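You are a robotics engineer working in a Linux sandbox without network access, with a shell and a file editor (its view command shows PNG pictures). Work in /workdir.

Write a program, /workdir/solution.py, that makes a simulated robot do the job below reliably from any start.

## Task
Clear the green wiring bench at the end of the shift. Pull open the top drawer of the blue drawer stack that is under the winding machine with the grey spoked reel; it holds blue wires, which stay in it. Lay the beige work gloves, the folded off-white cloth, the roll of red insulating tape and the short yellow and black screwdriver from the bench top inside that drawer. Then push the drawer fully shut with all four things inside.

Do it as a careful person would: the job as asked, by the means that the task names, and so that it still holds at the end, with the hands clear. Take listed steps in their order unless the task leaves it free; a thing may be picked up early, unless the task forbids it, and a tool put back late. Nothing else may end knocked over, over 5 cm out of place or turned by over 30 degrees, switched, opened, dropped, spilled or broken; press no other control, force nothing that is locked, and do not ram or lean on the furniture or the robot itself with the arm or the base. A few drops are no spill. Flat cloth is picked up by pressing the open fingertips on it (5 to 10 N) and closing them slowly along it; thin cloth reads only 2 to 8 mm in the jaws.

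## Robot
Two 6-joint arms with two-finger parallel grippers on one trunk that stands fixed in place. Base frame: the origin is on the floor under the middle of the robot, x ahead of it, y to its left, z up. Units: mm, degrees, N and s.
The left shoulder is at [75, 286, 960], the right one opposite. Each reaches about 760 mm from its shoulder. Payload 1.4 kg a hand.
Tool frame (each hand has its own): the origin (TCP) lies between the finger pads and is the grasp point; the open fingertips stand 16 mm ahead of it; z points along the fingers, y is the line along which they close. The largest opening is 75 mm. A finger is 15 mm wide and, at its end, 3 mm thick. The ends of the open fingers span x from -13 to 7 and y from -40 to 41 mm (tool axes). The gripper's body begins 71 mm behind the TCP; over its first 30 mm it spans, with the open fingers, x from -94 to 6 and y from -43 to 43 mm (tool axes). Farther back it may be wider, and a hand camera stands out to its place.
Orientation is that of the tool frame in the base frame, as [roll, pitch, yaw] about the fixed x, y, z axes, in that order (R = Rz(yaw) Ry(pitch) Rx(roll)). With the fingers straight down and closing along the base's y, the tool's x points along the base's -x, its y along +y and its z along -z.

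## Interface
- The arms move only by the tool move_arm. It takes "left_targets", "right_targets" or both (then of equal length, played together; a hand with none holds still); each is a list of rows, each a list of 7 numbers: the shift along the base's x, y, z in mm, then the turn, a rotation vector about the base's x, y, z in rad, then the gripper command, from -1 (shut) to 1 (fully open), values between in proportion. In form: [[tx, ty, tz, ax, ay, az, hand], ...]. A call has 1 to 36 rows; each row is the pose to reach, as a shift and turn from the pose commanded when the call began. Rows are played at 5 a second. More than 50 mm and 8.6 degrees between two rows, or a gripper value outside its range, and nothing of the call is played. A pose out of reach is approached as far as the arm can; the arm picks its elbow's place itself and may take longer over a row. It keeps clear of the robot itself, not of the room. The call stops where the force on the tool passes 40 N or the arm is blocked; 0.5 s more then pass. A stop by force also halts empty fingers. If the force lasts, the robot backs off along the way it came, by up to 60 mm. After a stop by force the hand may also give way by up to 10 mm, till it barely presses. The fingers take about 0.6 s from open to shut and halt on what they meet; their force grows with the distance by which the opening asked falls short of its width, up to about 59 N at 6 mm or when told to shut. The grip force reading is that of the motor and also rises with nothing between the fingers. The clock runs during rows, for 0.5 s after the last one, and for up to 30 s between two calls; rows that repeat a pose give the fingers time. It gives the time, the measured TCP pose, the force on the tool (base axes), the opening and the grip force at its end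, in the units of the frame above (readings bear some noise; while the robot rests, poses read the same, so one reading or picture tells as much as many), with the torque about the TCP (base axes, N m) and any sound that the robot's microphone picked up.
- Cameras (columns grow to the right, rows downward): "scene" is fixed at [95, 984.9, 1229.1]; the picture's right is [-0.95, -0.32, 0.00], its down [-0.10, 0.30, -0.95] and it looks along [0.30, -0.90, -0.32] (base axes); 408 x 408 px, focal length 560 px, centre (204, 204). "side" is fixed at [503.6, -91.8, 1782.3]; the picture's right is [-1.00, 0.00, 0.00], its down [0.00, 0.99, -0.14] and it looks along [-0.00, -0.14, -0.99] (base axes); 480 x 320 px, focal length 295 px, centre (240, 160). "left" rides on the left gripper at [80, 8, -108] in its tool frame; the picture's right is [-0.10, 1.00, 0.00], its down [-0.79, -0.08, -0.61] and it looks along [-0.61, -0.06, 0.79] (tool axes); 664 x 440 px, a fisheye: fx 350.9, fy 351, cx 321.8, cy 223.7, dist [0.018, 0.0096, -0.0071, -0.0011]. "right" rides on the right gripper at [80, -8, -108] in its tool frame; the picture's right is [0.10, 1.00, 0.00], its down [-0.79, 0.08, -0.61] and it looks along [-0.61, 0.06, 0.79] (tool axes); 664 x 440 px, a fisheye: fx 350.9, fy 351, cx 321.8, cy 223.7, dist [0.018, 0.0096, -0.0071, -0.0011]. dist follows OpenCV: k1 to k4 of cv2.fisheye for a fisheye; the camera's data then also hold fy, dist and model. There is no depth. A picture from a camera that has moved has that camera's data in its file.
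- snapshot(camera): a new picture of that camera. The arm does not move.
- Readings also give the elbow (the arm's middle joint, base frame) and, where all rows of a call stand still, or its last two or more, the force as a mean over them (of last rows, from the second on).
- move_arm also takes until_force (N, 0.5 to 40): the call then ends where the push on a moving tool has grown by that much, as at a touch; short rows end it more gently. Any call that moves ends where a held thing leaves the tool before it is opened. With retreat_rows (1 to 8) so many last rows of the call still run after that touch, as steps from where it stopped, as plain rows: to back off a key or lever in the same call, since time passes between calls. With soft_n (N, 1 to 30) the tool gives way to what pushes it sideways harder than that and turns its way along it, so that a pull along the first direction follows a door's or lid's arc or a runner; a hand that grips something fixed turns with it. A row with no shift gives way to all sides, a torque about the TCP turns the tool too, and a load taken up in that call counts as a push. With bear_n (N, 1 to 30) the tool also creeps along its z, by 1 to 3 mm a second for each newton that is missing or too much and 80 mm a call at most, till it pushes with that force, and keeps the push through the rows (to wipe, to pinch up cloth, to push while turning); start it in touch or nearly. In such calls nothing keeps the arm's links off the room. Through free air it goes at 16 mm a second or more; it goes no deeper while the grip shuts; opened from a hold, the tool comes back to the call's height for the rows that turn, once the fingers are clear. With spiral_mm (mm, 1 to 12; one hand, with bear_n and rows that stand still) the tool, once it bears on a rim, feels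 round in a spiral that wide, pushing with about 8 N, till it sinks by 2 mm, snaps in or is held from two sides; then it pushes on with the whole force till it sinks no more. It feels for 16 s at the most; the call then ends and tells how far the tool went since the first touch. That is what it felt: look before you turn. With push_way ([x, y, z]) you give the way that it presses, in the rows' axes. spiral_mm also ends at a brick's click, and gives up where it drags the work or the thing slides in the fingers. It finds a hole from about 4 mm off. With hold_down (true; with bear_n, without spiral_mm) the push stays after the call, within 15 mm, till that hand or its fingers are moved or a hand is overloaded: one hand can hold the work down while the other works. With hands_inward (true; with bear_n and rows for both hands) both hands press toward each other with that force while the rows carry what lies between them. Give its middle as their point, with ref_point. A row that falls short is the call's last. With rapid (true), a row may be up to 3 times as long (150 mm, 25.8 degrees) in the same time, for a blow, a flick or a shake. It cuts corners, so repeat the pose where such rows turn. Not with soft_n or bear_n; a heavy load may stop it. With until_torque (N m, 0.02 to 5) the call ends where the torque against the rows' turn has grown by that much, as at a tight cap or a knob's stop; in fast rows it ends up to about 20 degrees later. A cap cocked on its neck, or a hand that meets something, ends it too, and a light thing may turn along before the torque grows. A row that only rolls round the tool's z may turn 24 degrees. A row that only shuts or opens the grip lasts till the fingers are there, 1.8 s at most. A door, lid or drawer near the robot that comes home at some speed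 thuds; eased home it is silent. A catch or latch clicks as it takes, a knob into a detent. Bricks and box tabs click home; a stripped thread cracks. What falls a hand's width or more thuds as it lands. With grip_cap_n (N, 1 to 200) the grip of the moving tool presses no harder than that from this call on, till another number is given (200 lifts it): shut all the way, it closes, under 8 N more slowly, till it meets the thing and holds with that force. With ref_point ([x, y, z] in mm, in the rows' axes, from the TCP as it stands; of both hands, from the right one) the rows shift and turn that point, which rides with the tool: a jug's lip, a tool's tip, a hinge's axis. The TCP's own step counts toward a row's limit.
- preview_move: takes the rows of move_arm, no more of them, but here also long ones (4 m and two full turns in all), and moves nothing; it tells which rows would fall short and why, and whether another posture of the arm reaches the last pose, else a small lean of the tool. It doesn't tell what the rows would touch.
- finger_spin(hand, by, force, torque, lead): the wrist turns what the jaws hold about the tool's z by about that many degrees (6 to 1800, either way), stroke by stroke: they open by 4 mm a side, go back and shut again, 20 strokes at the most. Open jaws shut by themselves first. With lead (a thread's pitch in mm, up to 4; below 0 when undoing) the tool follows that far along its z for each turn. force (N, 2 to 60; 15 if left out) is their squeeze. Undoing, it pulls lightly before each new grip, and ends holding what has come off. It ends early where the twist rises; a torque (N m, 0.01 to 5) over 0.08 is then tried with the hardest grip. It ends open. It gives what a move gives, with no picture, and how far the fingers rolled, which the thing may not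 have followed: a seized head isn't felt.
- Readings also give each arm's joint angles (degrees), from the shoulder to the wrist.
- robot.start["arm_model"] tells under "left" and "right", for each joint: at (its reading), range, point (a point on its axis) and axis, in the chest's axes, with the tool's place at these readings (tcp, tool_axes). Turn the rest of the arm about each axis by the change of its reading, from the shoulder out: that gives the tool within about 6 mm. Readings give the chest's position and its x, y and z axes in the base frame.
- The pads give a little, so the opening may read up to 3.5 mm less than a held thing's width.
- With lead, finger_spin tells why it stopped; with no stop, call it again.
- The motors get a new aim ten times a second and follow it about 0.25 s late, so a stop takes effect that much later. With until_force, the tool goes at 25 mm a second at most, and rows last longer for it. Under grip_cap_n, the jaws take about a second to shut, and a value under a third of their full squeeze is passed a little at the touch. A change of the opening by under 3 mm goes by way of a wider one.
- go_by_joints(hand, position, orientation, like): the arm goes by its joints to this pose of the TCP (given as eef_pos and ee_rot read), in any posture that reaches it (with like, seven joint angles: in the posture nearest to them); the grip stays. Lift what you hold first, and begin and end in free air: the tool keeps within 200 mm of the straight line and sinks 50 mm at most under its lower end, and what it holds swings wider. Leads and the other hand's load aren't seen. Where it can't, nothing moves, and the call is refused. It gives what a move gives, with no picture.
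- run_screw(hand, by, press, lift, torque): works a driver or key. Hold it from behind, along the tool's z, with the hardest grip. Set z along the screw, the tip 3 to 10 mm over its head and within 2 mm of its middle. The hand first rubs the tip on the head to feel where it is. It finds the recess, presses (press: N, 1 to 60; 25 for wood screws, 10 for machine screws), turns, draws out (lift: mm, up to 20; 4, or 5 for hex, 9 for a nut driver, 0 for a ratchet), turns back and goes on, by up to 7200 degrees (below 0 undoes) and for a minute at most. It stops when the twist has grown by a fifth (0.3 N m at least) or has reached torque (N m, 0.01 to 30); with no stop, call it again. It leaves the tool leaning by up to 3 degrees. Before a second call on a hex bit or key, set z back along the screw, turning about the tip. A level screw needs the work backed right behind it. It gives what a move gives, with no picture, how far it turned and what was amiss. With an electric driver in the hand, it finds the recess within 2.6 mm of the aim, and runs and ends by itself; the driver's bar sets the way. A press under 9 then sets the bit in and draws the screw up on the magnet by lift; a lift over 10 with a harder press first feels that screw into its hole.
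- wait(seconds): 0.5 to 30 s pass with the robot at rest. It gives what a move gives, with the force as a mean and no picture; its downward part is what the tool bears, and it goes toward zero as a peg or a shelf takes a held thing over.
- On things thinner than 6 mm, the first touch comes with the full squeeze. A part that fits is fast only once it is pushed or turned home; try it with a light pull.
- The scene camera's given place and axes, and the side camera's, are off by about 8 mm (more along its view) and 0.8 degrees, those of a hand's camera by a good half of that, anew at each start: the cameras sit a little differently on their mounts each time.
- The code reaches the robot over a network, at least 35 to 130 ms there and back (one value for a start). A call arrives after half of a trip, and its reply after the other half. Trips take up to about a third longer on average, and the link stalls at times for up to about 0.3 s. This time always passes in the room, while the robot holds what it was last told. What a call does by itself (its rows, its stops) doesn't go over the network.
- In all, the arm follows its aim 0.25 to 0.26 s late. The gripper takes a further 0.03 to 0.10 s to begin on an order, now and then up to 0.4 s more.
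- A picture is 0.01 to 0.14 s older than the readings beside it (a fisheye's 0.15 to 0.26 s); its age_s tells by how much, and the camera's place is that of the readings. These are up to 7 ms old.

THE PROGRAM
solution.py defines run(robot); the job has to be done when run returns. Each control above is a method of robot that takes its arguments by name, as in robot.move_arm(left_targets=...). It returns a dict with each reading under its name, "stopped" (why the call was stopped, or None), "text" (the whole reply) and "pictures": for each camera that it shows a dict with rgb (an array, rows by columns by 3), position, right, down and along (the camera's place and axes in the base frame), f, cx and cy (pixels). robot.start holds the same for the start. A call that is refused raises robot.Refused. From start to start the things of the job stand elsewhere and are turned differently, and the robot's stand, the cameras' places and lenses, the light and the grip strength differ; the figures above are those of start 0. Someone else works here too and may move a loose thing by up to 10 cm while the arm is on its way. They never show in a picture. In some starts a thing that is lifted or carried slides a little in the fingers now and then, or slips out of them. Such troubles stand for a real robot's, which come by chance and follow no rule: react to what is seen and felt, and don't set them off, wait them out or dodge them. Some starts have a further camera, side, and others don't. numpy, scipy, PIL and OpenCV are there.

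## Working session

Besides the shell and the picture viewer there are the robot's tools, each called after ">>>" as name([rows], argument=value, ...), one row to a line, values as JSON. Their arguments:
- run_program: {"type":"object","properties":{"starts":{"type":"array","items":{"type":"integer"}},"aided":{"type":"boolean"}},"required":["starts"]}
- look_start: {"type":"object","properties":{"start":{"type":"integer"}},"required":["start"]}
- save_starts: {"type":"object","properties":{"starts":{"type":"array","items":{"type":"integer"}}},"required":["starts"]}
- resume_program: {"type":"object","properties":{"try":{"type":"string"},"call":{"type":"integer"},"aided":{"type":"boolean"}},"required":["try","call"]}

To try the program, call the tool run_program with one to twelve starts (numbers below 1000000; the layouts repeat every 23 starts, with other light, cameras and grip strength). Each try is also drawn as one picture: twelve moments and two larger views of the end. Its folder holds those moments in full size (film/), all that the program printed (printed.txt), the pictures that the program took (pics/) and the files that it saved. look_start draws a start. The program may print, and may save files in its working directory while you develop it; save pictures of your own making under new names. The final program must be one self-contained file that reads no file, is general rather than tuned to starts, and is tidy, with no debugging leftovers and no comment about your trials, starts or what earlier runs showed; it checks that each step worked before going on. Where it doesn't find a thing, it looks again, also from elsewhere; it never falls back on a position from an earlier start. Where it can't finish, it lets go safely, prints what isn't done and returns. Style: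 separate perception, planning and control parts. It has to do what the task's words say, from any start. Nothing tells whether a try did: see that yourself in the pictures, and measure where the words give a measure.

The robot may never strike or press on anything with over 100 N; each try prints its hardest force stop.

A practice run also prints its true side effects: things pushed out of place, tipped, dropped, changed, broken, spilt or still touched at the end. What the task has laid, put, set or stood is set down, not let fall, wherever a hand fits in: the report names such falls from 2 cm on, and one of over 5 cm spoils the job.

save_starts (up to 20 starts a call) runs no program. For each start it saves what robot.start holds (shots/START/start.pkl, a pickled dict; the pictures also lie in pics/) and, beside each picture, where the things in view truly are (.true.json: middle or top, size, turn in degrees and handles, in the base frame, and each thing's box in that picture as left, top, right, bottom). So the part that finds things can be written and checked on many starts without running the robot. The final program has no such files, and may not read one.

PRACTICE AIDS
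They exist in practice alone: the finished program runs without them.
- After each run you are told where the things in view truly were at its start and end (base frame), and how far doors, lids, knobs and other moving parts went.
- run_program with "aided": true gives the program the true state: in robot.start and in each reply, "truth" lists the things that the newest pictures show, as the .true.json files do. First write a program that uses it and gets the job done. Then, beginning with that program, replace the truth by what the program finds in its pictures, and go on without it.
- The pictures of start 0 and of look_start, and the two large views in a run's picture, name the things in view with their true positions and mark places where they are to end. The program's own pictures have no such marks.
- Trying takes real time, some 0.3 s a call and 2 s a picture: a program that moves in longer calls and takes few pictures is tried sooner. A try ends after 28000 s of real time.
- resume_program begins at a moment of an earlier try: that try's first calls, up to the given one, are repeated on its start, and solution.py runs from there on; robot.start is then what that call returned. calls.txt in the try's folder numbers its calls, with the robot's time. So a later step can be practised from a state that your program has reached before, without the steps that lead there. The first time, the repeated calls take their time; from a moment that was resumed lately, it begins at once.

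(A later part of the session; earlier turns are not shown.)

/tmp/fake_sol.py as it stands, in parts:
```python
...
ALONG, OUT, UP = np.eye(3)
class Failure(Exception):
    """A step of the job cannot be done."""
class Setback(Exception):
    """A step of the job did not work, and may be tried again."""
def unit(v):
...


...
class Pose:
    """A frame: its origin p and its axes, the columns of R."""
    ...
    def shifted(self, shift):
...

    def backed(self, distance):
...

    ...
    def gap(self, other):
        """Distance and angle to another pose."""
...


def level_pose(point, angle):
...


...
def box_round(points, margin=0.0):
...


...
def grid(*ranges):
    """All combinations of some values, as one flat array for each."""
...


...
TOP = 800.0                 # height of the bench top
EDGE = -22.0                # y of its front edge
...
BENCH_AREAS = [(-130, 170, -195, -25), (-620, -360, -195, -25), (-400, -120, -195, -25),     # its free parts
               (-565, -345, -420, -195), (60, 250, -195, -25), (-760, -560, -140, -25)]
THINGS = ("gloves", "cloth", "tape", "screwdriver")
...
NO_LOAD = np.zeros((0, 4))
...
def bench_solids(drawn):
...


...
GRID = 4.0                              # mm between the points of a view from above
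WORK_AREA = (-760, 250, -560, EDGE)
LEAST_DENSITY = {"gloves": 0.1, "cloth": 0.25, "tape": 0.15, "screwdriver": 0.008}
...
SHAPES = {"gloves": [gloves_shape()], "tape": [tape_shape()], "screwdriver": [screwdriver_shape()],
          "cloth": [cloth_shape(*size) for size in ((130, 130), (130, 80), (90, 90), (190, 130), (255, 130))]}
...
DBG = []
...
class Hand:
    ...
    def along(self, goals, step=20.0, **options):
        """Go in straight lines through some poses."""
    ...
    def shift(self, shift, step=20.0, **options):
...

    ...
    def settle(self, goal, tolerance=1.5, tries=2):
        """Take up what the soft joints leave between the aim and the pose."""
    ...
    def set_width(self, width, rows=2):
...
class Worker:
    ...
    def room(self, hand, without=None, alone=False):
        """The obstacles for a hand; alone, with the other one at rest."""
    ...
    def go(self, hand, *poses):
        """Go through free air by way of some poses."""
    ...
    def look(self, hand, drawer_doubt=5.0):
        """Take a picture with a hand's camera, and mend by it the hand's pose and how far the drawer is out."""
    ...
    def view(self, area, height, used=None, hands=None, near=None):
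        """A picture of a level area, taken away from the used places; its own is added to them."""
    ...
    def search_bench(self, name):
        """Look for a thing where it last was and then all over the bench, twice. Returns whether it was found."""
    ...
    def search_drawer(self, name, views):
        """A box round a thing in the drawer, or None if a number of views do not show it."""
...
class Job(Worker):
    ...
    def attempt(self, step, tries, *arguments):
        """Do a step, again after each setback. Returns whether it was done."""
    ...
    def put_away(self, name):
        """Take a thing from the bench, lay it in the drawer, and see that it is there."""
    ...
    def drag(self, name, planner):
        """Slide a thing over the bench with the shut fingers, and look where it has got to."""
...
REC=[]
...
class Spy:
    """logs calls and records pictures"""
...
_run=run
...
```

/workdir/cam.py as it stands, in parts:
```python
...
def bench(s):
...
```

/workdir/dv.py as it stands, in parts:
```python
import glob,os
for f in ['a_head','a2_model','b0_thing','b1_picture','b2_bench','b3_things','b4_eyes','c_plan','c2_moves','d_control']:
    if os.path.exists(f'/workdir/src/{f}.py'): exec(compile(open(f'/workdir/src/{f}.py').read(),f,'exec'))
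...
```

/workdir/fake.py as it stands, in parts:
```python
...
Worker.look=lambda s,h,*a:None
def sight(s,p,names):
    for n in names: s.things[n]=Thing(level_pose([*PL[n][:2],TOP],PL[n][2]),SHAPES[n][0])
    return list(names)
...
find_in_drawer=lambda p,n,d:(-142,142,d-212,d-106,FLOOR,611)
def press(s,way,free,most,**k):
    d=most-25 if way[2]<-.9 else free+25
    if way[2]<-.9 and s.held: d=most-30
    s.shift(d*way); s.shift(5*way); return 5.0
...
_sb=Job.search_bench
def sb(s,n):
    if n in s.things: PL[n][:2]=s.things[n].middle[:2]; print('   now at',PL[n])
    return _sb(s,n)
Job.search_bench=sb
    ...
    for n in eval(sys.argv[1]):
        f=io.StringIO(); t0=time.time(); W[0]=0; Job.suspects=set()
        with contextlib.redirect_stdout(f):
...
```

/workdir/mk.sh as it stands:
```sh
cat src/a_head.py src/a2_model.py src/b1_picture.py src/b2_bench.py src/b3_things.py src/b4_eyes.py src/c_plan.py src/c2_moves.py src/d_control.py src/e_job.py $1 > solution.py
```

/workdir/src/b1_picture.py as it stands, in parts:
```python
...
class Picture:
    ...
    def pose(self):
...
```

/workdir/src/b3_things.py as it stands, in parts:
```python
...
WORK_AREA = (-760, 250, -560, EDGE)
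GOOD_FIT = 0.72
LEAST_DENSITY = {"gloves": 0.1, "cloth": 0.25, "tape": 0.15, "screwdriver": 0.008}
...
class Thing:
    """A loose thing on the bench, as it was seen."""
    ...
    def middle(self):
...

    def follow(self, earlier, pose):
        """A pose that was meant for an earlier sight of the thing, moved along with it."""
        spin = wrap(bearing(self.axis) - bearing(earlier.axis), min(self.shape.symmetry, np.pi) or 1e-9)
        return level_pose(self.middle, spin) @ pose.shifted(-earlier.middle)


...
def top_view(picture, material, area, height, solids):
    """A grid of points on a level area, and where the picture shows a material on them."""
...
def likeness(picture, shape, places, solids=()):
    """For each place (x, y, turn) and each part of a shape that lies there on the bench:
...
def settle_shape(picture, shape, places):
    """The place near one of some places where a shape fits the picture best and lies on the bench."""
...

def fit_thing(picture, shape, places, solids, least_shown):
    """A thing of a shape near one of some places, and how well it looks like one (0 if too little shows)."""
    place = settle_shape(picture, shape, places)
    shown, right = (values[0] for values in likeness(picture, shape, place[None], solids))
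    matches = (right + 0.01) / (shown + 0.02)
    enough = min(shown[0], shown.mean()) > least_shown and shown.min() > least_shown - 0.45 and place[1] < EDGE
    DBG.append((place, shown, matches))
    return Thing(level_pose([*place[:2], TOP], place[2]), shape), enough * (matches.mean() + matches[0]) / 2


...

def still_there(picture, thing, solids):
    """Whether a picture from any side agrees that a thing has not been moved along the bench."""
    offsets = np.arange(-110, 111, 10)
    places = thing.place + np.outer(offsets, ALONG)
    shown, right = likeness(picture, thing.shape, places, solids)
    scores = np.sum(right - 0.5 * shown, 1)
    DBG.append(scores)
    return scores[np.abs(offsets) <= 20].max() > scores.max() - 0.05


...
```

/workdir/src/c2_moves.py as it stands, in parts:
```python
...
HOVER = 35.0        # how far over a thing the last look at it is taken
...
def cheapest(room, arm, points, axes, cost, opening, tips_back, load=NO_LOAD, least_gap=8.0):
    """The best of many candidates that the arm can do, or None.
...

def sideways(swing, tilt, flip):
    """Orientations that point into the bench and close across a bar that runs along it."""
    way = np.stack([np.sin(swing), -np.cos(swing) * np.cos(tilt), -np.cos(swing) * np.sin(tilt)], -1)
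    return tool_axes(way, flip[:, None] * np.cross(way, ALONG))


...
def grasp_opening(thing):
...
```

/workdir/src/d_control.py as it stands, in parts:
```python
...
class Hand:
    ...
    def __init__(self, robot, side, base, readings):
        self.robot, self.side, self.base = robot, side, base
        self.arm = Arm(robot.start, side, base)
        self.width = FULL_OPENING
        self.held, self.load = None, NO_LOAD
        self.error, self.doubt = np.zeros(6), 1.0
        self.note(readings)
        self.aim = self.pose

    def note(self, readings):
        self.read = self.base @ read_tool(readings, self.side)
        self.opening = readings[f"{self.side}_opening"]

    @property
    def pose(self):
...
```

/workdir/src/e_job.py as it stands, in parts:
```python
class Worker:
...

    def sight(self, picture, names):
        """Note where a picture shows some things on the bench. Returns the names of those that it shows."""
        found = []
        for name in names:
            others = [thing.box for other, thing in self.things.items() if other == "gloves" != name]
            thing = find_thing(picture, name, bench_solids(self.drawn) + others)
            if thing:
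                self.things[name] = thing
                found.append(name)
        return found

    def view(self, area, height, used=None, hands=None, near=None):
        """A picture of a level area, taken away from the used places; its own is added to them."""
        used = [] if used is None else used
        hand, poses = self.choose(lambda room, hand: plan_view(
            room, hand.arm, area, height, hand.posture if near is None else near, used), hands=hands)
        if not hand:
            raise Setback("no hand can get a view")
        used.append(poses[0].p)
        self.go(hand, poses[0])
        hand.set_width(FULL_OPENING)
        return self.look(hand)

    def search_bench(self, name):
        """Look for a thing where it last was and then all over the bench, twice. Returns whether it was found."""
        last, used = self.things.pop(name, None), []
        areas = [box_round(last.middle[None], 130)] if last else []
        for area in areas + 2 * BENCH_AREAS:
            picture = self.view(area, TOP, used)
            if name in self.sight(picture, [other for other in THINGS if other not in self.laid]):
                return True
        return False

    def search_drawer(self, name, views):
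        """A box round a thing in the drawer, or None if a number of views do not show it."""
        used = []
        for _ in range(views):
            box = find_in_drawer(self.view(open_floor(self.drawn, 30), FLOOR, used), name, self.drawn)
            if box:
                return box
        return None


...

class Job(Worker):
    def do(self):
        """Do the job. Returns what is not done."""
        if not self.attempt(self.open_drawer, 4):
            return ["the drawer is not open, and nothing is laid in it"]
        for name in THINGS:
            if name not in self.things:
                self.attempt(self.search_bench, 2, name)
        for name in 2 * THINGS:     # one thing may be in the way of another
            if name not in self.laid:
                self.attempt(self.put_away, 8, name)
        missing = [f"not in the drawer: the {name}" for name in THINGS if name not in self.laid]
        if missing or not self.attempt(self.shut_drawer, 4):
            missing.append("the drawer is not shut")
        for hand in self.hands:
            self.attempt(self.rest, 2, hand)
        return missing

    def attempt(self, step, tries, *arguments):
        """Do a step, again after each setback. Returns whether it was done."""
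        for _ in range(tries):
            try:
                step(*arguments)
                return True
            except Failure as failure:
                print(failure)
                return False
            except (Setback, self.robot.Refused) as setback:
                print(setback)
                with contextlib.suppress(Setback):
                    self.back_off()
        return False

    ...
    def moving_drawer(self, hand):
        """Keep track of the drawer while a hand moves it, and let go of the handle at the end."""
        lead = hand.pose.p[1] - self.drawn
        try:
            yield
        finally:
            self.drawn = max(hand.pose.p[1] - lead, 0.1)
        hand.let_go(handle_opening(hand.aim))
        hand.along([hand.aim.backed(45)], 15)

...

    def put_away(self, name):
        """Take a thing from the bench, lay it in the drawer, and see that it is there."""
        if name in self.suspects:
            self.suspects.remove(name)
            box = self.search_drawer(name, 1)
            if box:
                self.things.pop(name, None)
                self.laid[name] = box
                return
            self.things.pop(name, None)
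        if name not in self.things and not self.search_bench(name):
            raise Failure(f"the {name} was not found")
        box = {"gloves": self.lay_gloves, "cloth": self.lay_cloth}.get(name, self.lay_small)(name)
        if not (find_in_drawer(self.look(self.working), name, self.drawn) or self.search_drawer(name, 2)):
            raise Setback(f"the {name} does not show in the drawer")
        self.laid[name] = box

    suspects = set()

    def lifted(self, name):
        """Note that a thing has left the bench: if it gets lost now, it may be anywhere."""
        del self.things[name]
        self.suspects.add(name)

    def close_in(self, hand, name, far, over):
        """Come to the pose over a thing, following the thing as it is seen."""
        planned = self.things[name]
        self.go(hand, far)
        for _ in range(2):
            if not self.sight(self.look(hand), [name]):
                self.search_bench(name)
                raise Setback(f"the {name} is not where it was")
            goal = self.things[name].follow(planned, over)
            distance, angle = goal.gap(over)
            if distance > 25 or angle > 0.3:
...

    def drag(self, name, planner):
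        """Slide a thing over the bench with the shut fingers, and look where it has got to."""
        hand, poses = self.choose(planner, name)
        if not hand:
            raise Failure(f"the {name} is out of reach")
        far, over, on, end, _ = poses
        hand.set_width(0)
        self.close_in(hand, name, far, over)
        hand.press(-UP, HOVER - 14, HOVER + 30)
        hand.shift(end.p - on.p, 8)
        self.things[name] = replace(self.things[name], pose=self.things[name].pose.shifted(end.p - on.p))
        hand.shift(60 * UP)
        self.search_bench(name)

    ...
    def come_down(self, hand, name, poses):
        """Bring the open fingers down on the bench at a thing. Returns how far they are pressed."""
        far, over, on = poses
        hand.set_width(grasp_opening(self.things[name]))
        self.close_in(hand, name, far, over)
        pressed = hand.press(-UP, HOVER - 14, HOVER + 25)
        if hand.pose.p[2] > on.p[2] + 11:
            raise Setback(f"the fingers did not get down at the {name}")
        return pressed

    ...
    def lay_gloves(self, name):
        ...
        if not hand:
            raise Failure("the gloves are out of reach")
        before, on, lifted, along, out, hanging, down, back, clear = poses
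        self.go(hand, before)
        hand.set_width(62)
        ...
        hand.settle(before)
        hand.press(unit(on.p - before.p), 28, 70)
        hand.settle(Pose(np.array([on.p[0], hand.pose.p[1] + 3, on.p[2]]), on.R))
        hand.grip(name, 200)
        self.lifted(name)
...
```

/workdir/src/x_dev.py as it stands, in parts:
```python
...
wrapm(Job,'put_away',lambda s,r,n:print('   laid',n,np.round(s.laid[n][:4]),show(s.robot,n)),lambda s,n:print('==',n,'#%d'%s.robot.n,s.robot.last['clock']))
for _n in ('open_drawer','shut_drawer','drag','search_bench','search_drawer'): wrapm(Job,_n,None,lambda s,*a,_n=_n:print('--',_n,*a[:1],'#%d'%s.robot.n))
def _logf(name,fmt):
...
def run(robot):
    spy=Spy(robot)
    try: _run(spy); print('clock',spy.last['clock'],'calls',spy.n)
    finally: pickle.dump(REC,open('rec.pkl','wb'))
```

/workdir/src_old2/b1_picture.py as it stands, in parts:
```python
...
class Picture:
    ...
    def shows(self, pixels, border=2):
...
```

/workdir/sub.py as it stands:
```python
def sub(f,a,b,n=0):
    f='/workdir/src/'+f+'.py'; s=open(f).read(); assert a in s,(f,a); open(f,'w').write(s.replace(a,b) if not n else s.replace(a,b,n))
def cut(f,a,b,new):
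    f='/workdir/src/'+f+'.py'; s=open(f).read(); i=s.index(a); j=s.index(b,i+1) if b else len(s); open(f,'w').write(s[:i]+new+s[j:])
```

View /workdir/v/a.png

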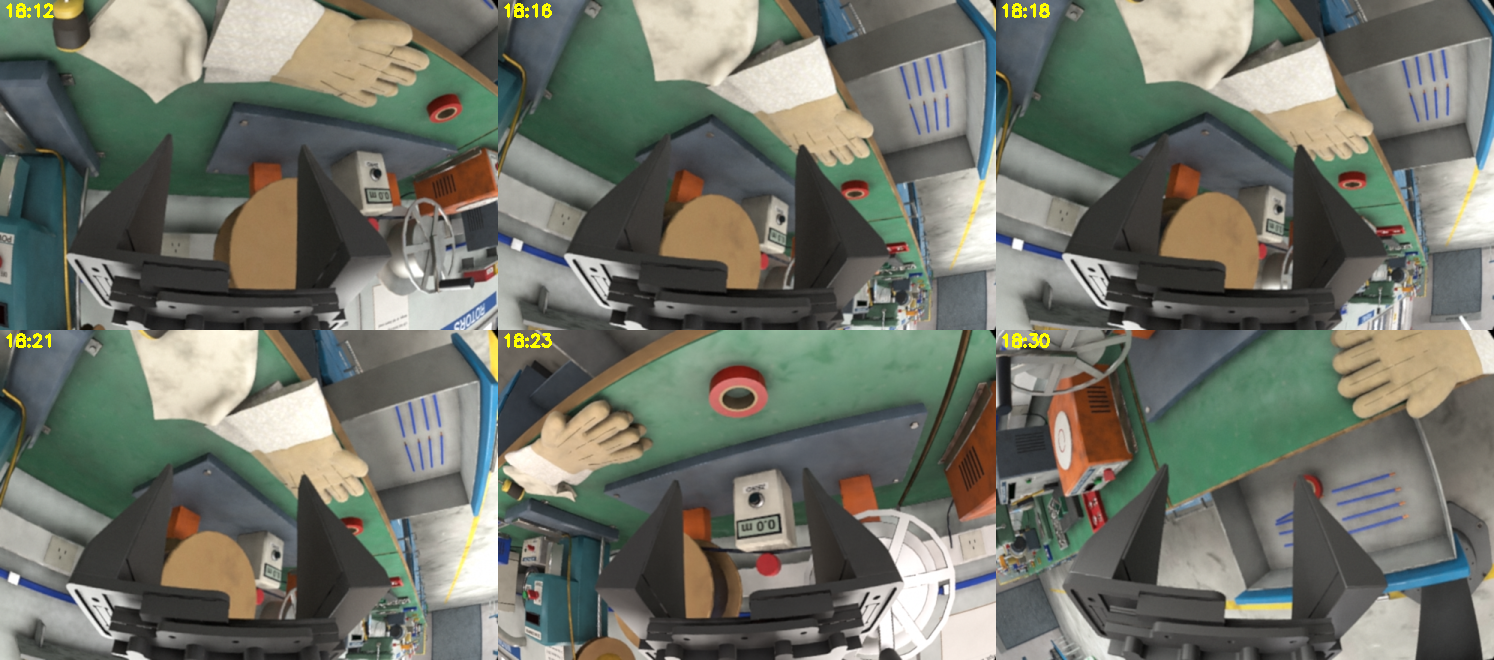

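```bash
cd /workdir && cat > /tmp/e.py <<'EOF'
from sub import *
cut('b3_things','def fit_thing','def still_there','''def fit_thing(picture, shape, places, solids):
    """A thing of a shape near one of some places, how much it looks like one, and how much of it shows."""
    place = settle_shape(picture, shape, places)
    shown, right = (values[0] for values in likeness(picture, shape, place[None], solids))
    matches = (right + 0.03) / (shown + 0.06)
    DBG.append((place, shown, matches))
    return (Thing(level_pose([*place[:2], TOP], place[2]), shape), (place[1] < EDGE) * (matches.mean() + matches[0]) / 2,
            min(shown[0], shown.mean(), shown.min() + 0.45))


def find_thing(picture, name, solids):
    """A thing that the picture shows well, anywhere on the bench, or None. Its usual shape is tried first."""
    for shape, least_shown in zip(SHAPES[name], itertools.chain([0.8], itertools.repeat(0.96))):
        points, mask = top_view(picture, shape.parts[0][0], WORK_AREA, TOP + shape.height / 2, solids)
        size = np.linalg.norm(shape.corners, axis=1).max()
        density = ndimage.gaussian_filter(mask.astype(float), size / 3 / GRID)
        peaks = (density == ndimage.maximum_filter(density, int(size / GRID))) & (density > LEAST_DENSITY[name])
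        offsets, turns = np.linspace(-0.6, 0.6, 9) * size, np.arange(0, shape.symmetry + 0.01, 0.3)
        fits = [fit_thing(picture, shape, np.stack(grid(x + offsets, y + offsets, some), -1), solids)
                for x, y, _ in points[peaks][np.argsort(-density[peaks])][:3]
                for some in np.array_split(turns, len(turns) // 7 + 1)]
        thing, match, shown = max(fits, key=lambda fit: fit[1], default=(None, 0, 0))
        if match > GOOD_MATCH:
            return thing if shown > least_shown else None
    return None


def track_thing(picture, thing, solids):
    """A thing where the picture shows it, at least in part, close to where it was seen before; or None."""
    turns = (-0.25, 0, 0.25) if thing.shape.symmetry else [0]
    places = np.stack(grid(np.arange(-18, 19, 6), np.arange(-18, 19, 6), turns), -1) + thing.place
    seen, match, shown = fit_thing(picture, thing.shape, places, solids)
    return seen if match > GOOD_MATCH and shown > 0.42 else None


''')
sub('b3_things','GOOD_FIT = 0.72','GOOD_MATCH = 0.71')
EOF
python /tmp/e.py; (python t21.py 012_start18 "" > /tmp/a18.txt 2>&1 &) ; time python t21.py 012_start4 "" 2>&1 | cut -c1-200; sleep 45; cat /tmp/a18.txt | cut -c1-200 | awk 'NR<=32 || NR>50'
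```

```text
4:0  ta[0.8] -/-2,17,-0
4:1  ta[0.9] -/-1,17,-0
4:2  gl[0.4] -/-3,-35,10 ta[1.0] -/2,13,-0
4:4  gl[0.5] -/4,-10,5
4:6  gl[1.0] -5,-7,-1/-16,-7,-2 cl[0.9] -1,1,-1/0,1,0 ta[1.0] 2,1,0/1,1,-0 sc[1.0] 2,-3,-19/2,-3,-19
4:7  gl[1.0] -4,-7,-1/-13,-6,-2 cl[0.9] 1,1,1/1,0,-1 ta[1.0] 2,1,0/2,1,-0 sc[1.0] 3,-3,-18/3,-3,-18
4:8  gl[1.0] 3,-1,4/5,-5,-2 cl[1.0] 1,1,-2/-1,2,0 ta[0.9] 0,-2,0/-0,-2,-0 sc[1.0] -0,-2,-4/0,-2,-3
4:9  gl[1.0] -5,3,2/-6,1,1 cl[0.7] -/5,0,-2 ta[0.8] 2,-0,0/3,-2,-0
4:10  gl[0.7] -/2,-12,23 ta[0.6] -/-
4:11  gl[1.0] -7,2,2/-6,2,2 cl[0.8] 4,-0,-1/5,-1,-2 ta[0.7] -/3,-2,-0
4:12  gl[0.7] -/6,-21,13 ta[0.7] -/-
4:13  gl[1.0] -6,0,3/-7,-0,0 cl[0.8] -/5,0,-2 ta[0.7] -/3,-1,-0
4:14  gl[0.7] -/9,-17,19 ta[0.7] -/-
4:15  ta[0.9] -/0,-0,-0
4:16  cl[1.0] 1,-2,2/1,-2,2 sc[0.9] -1,-3,4/-2,-4,3
4:17  cl[0.9] -2,-1,1/-2,0,0 sc[0.5] -/-0,-2,-5
4:20  ta[1.0] -0,-1,0/-1,-2,-0
4:21  ta[1.0] -1,-1,0/-0,-1,-0
4:23  sc[0.6] -/7,4,-14
4:25  sc[1.0] -0,-3,-1/-0,-3,-1
4:26  sc[1.0] -1,-2,-2/-2,-2,-2
18:0  ta[1.0] -/1,4,-0
18:1  ta[1.0] -/1,17,-0
18:2  gl[0.3] -/-
18:3  gl[0.5] -/-
18:4  gl[0.9] -4,-7,-1/-5,-7,0 cl[0.8] -10,-1,-2/-10,2,1 ta[1.0] 3,1,0/3,1,-0
18:5  gl[0.9] -4,-6,-1/-4,-7,-1 cl[0.8] -10,-0,-3/-11,-0,-3 ta[1.0] 3,1,0/3,1,-0
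18:6  gl[0.7] -/6,10,8 cl[0.9] -1,2,-1/-1,2,0 sc[1.0] -0,-2,-1/-1,-2,-1
18:7  cl[1.0] 3,1,-4/4,3,-2 sc[1.0] 7,-1,-9/7,-1,-9
18:8  cl[0.9] 3,-0,-1/2,-2,-1
18:9  gl[0.8] -/2,5,6 cl[1.0] 1,-2,3/4,-3,2 sc[1.0] -1,-2,-1/-1,-2,-1
18:10  gl[0.8] -/5,8,6 cl[0.9] 4,-4,2/3,-5,3
18:11  gl[0.6] -/- cl[0.9] -3,-3,-6/-3,-3,-4 sc[0.5] -/0,-1,-2
18:12  gl[0.9] 4,-4,-2/3,-4,-2 cl[0.8] -/7,-2,-1 ta[1.0] -0,-1,0/-1,-0,-0 sc[0.6] -/3,-1,-6
18:13  gl[0.9] -/4,10,8 cl[0.8] -/5,-6,1 ta[0.3] -/-
18:14  gl[0.6] -/- cl[0.9] -2,-3,-5/-3,-3,-3 sc[0.4] -/1,-1,-4
18:15  gl[1.0] 3,-4,-1/4,-4,-1 cl[0.9] -/4,-6,0 ta[1.0] -2,-1,0/-1,-1,-0 sc[0.7] -/3,-1,-5
18:16  gl[0.9] 4,9,8/5,5,2 cl[0.7] -/18,-14,2 ta[0.7] -/-1,-1,-0
18:17  gl[0.7] -/- cl[0.7] -/9,-9,0
18:18  gl[0.9] 18,4,-8/5,11,8 cl[0.7] -/19,-16,-1 ta[0.9] -2,-1,0/-3,0,-0
18:19  gl[0.7] -/- cl[0.7] -/13,-18,-5
18:20  gl[0.9] 5,-4,-1/11,-4,-2 cl[0.8] -/7,-3,2 ta[1.0] -1,-1,0/0,-1,-0
18:21  gl[0.9] -/5,10,8 cl[0.7] -/7,-6,3
18:22  gl[0.6] -/- cl[0.9] -0,-3,-4/-1,-1,-2 sc[0.4] -/2,-1,0
18:23  gl[1.0] -9,-0,2/-8,-0,2 cl[1.0] -/1,-3,2 ta[1.0] -2,-0,0/-2,-1,-0 sc[0.7] -/6,-1,-13
18:24  gl[0.8] 1,-7,2/2,-7,1 cl[0.7] -/- ta[1.0] -5,-1,0/-5,0,-0
18:27  gl[0.6] -/-22,-3,5 cl[0.9] -/1,-4,-6
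18:28  gl[0.9] 4,-4,-1/1,0,2 cl[1.0] 5,-2,2/3,-4,3 sc[1.0] 2,-1,-1/2,-1,0
18:29  gl[0.3] -/- cl[1.0] 5,-1,1/5,1,1 sc[1.0] 4,-2,-2/4,-1,-2
18:30  gl[0.5] -/-4,-0,2
18:31  gl[0.5] -/- cl[1.0] 6,-3,1/5,-2,2 sc[1.0] 3,-1,-7/6,-1,-4
18:32  gl[0.9] 14,8,-0/3,3,3 cl[1.0] 6,-3,1/5,-4,1 sc[1.0] 2,-0,-1/2,-0,-1
18:33  gl[0.4] -/- cl[1.0] 4,-2,1/5,-4,1 sc[1.0] 4,-2,-2/4,-2,-2
18:53  gl[0.4] -/- cl[1.0] 4,-2,1/5,-3,1 sc[1.0] 3,-2,-1/4,-2,-1
18:54  gl[0.5] -/-7,7,-3
18:55  gl[0.5] -/- cl[1.0] 6,-2,1/5,-2,2 sc[1.0] 3,-1,-8/6,-1,-5
18:56  gl[1.0] 8,1,6/9,1,6 cl[1.0] 5,-2,4/4,-4,3 sc[1.0] 2,-0,-1/2,-1,-1
18:57  gl[0.4] -/- cl[1.0] 4,-2,2/5,1,1 sc[1.0] 3,-2,-3/3,-2,-3
18:58  gl[0.5] -/-7,7,-4
18:59  gl[0.5] -/- cl[1.0] 6,-3,0/5,-2,2 sc[1.0] 3,-1,-8/6,-1,-5
18:60  gl[0.9] 13,1,4/11,-9,1 cl[1.0] 4,-5,3/5,-5,4 sc[1.0] 3,0,-1/5,0,1
18:61  gl[0.4] -/- cl[1.0] 5,-2,2/5,1,1 sc[1.0] 4,-2,-1/4,-2,-1
18:62  gl[0.5] -/-5,-0,2
18:63  gl[0.5] -/- cl[1.0] 6,-2,1/5,-1,2 sc[1.0] 6,2,-172/5,-1,-5
18:64  gl[1.0] -4,2,2/-5,1,1 cl[0.7] -/-0,-3,4 sc[0.6] -/1,-5,-1
18:65  gl[0.5] -/- cl[0.9] 4,-4,1/5,-5,2 sc[0.9] 1,-2,-1/1,-2,-2
18:67  cl[0.3] -/- sc[1.0] 2,-1,2/1,-1,1
18:68  gl[1.0] -3,-7,-1/-4,-7,-1 cl[1.0] -/6,-0,1 sc[0.5] -/7,0,-11
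18:69  cl[1.0] 5,-2,0/4,-4,-1 sc[1.0] 2,-1,-0/3,-1,0
18:70  gl[1.0] 2,-3,-1/5,5,4 cl[0.7] -/3,-4,4 sc[0.4] -/-
18:71  cl[0.7] -/0,-5,4 sc[0.4] -/-
18:73  sc[0.6] -/2,-2,5
18:74  gl[1.0] -12,2,-1/-10,3,2 cl[0.7] -/2,-0,0
18:75  gl[0.7] -/-
18:77  cl[1.0] 3,-4,2/2,-5,3
18:78  cl[0.9] -2,-3,-0/1,1,1 sc[0.4] -/-
18:79  cl[0.8] 4,-5,2/5,-6,3
18:80  cl[0.8] 6,-3,2/5,-5,3
18:83  sc[0.9] -1,-1,-1/-1,-2,-3
18:84  sc[1.0] 0,-1,-2/2,1,0
18:85  sc[1.0] 0,-1,-1/2,-1,0
18:86  sc[1.0] 0,-1,-2/-0,-1,-3
real	0m11.017s
user	0m10.581s
sys	0m0.327s
```

```bash
cd /workdir && cat > /tmp/e.py <<'EOF'
from sub import *
cut('d_control','    def press(','    def follow(','''    def press(self, way, free, most, due=None, give=5.5, step=7.0):
        """Go along way until the tool stands against something. Returns by how much it is held back, or 0.

        Friction swamps light forces, so a touch is told from how far the tool trails its aim. The
        first stretch is free of touch. Short of the point where the touch is due, it takes more
        to tell one from a joint that sticks.
        """
        self.shift(free * way, 8.0 if free < 60 else 14.0)
        trails, force = [(self.aim.p - self.pose.p) @ way], self.force
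        for _ in range(int(np.ceil((most - free) / step))):
            off, goal = self.pose.p - self.aim.p, self.aim.shifted(step * way)
            if not self.held:
                self.aim = self.aim.shifted((off - (off @ way) * way) / 2)
            self.along([goal], 9.0 if step > 5 else 3.0)
            trails.append((self.aim.p - self.pose.p) @ way)
            self.trails = trails
            held_back, stalls = trails[-1] - min(trails[-4:]), trails[-1] - trails[-2] > step / 2
            early = due is not None and (due - self.pose.p) @ way > 8
            if stalls and held_back > (2.6 * step if early else give) or (force - self.force) @ way > 11:
                return max(held_back, 1.0)
        return 0.0

''')
sub('d_control','''        self.opening = readings[f"{self.side}_opening"]
''','''        self.opening = readings[f"{self.side}_opening"]
        self.force = self.base.R @ readings[f"{self.side}_ft_force"]
''')
sub('d_control','''        self.held, self.load = None, NO_LOAD
        self.error,''','''        self.held, self.load, self.least_opening = None, NO_LOAD, 0.0
        self.error,''')
sub('c2_moves','''def sideways(''','''def feasible(room, arm, pose, opening):
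    """Whether the fingers can be set down at a pose."""
    return bool(cheapest(room, arm, [pose.p], [pose.R], np.zeros(1), opening, 13 * UP, least_gap=2))


def sideways(''')
cut('e_job','    def sight(','    def view(','''    def sight(self, picture, names):
        """Note where a picture shows some things on the bench. Returns the names of those that it shows."""
        found = []
        for name in names:
            solids = bench_solids(self.drawn)
            solids += [thing.box for other, thing in self.things.items() if other == "gloves" != name]
            thing = find_thing(picture, name, solids)
            if not thing and name in self.things:
                thing = track_thing(picture, self.things[name], solids)
            if thing:
                self.things[name] = thing
                found.append(name)
        return found

''')
cut('e_job','    def search_bench(','    def search_drawer(','''    def search_bench(self, *names, rounds=2):
        """Look for things where they last were and then all over the bench. Returns whether all were found."""
        areas = [box_round(self.things.pop(name).middle[None], 130) for name in names if name in self.things]
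        used = []
        for area in areas + rounds * BENCH_AREAS:
            self.sight(self.view(area, TOP, used), [name for name in THINGS if name not in {**self.laid, **self.things}])
            if all(name in self.things for name in names):
                return True
        return False

''')
cut('e_job','class Job(','    def attempt(','''class Job(Worker):
    def __init__(self, robot):
        super().__init__(robot)
        self.taken = set()      # what has left the bench; if it gets lost, it may be anywhere

    def do(self):
        """Do the job. Returns what is not done."""
        if not self.attempt(self.open_drawer, 4):
            return ["the drawer is not open, and nothing is laid in it"]
        self.attempt(lambda: self.search_bench(*THINGS, rounds=1), 2)
        for name in 2 * THINGS:     # one thing may be in the way of another
            if name not in self.laid:
                self.attempt(self.put_away, 8, name)
        missing = [f"not in the drawer: the {name}" for name in THINGS if name not in self.laid]
        if missing or not self.attempt(self.shut_drawer, 4):
            missing.append("the drawer is not shut")
        for hand in self.hands:
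            self.attempt(self.rest, 2, hand)
        return missing

''')
cut('e_job','    def put_away(','    def drag(','''    def put_away(self, name):
        """Take a thing from the bench, lay it in the drawer, and see that it is there."""
        box = self.search_drawer(name, 1) if name in self.taken else None
        self.taken.discard(name)
        if not box:
            if name not in self.things and not self.search_bench(name):
                self.taken.add(name)
                raise Failure(f"the {name} was not found")
            box = {"gloves": self.lay_gloves, "cloth": self.lay_cloth}.get(name, self.lay_small)(name)
            if not self.search_drawer(name, 3):
                raise Setback(f"the {name} does not show in the drawer")
        self.laid[name] = box

    def lifted(self, name):
        del self.things[name]
        self.taken.add(name)

    def close_in(self, hand, name, far, over, on):
        """Come over a thing, following it as it is seen. Returns where the pose on it has got to."""
        planned = self.things[name]
        self.go(hand, far)
        for _ in range(2):
            if not self.sight(self.look(hand), [name]):
                self.search_bench(name)
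                raise Setback(f"the {name} is not where it was")
            goal, below = (self.things[name].follow(planned, pose) for pose in (over, on))
            distance, angle = goal.gap(over)
            if distance > 30 or angle > 0.45 or not feasible(self.room(hand, name), hand.arm, below, hand.opening):
                raise Setback(f"the {name} has moved")
            hand.along([goal])
            hand.settle(goal)
        return below

''')
sub('e_job','''        self.close_in(hand, name, far, over)
        hand.press(-UP, HOVER - 14, HOVER + 30)
''','''        hand.press(-UP, HOVER - 14, HOVER + 45, self.close_in(hand, name, far, over, on).p)
''')
cut('e_job','''        far, over, on = poses
        hand.set_width(grasp''','''        if hand.pose.p[2] >''','''        hand.set_width(grasp_opening(self.things[name]))
        on = self.close_in(hand, name, *poses)
        pressed = hand.press(-UP, HOVER - 14, HOVER + 45, on.p)
''')
sub('e_job','''        hand.press(unit(on.p - before.p), 28, 70)
        hand.settle(Pose(np.array([on.p[0], hand.pose.p[1] + 3, on.p[2]]), on.R))
''','''        pressed = hand.press(unit(on.p - before.p), 28, 70, on.p, give=3, step=3.5)
        free = hand.pose.p[1] + 1.5 - 18 * on.R[2, 2]      # the lower finger closes up past the bench's edge
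        hand.shift(pressed * OUT)
        hand.settle(Pose(np.array([on.p[0], free, on.p[2]]), on.R), tries=3)
''')
sub('e_job','hand.along([hand.aim.backed(45)], 15)','hand.along([hand.aim.backed(58)], 15)')
sub('x_dev','''    spy=Spy(robot)
    try: _run(spy); print('clock',spy.last['clock'],'calls',spy.n)
    finally: pickle.dump(REC,open('rec.pkl','wb'))''','''    spy=Spy(robot); pickle.dump(robot.start,open('start.pkl','wb'))
    with open('log.txt','w') as f, contextlib.redirect_stdout(f):
        try: _run(spy); print('clock',spy.last['clock'],'calls',spy.n)
        except Exception: print(traceback.format_exc())
        finally: pickle.dump(REC,open('rec.pkl','wb'))
    print(*[l for l in open('log.txt') if l[0] not in ' -=b'][-14:],sep='')''')
sub('x_dev',"lambda s,*a,_n=_n:print('--',_n,*a[:1],'#%d'%s.robot.n)","lambda s,*a,_n=_n,**k:print('--',_n,*a[:1],'#%d'%s.robot.n)")
EOF
python /tmp/e.py; sed -i "s/def sb(s,n):/def sb(s,n,*a,**k):/; s/return _sb(s,n)/return _sb(s,n,*a,**k)/; s/; Job.suspects=set()//; s/def press(s,way,free,most,\*\*k):/def press(s,way,free,most,*a,**k):/; s/d=most-25 if way/d=35 if way/" fake.py; python fake.py "[]"; python fake.py "[0,2,6,12]" "{}" x | sed -f f.sed
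```

```text
0 21s dr 0.4 | gl 1.1 | gl 1.1 | pinch 1.8 | spread 2.2 [-26 100 656.] | drag 3.4 | now at [-86.6 -79.7 0 ] | grasp 0.2 | sd 1.8 [-105 120 624.] | grasp 0.1 | sd 4.9 [-60 240 630.] | dr 0.4 | OK | clock 207
2 28s dr 4.8 | dr 5.0 | gl 2.8 | gl 2.8 | the cloth is out of reach | grasp 0.1 | sd 3.1 [-105 30 630.] | grasp 0.8 | sd 5.1 [-15 135 627.] | drag 7.7 | now at [-420 -139 3.1] | pinch 3.4 | spread 6.1 [-56 50 656.] | dr 4.8 | dr 5.0 | OK | clock 213
6 18s dr 0.3 | dr 3.5 | gl 0.9 | gl 0.9 | pinch 2.1 | spread 2.1 [-26 100 656.] | drag 12.8 | now at [-118 -94.6 0 ] | grasp 0.2 | sd 1.8 [-105 120 624.] | grasp 0.1 | sd 5.0 [-75 240 630.] | dr 0.3 | dr 3.5 | OK | clock 212
12 23s dr 0.1 | gl 1.2 | gl 1.2 | pinch 1.9 | spread 4.3 [-86 100 656.] | drag 4.4 | now at [-134.1 -86.1 0 ] | grasp 0.2 | sd 6.3 [-75 270 630.] | grasp 0.2 | sd 8.2 [-90 75 630.] | dr 0.1 | OK | clock 205
```

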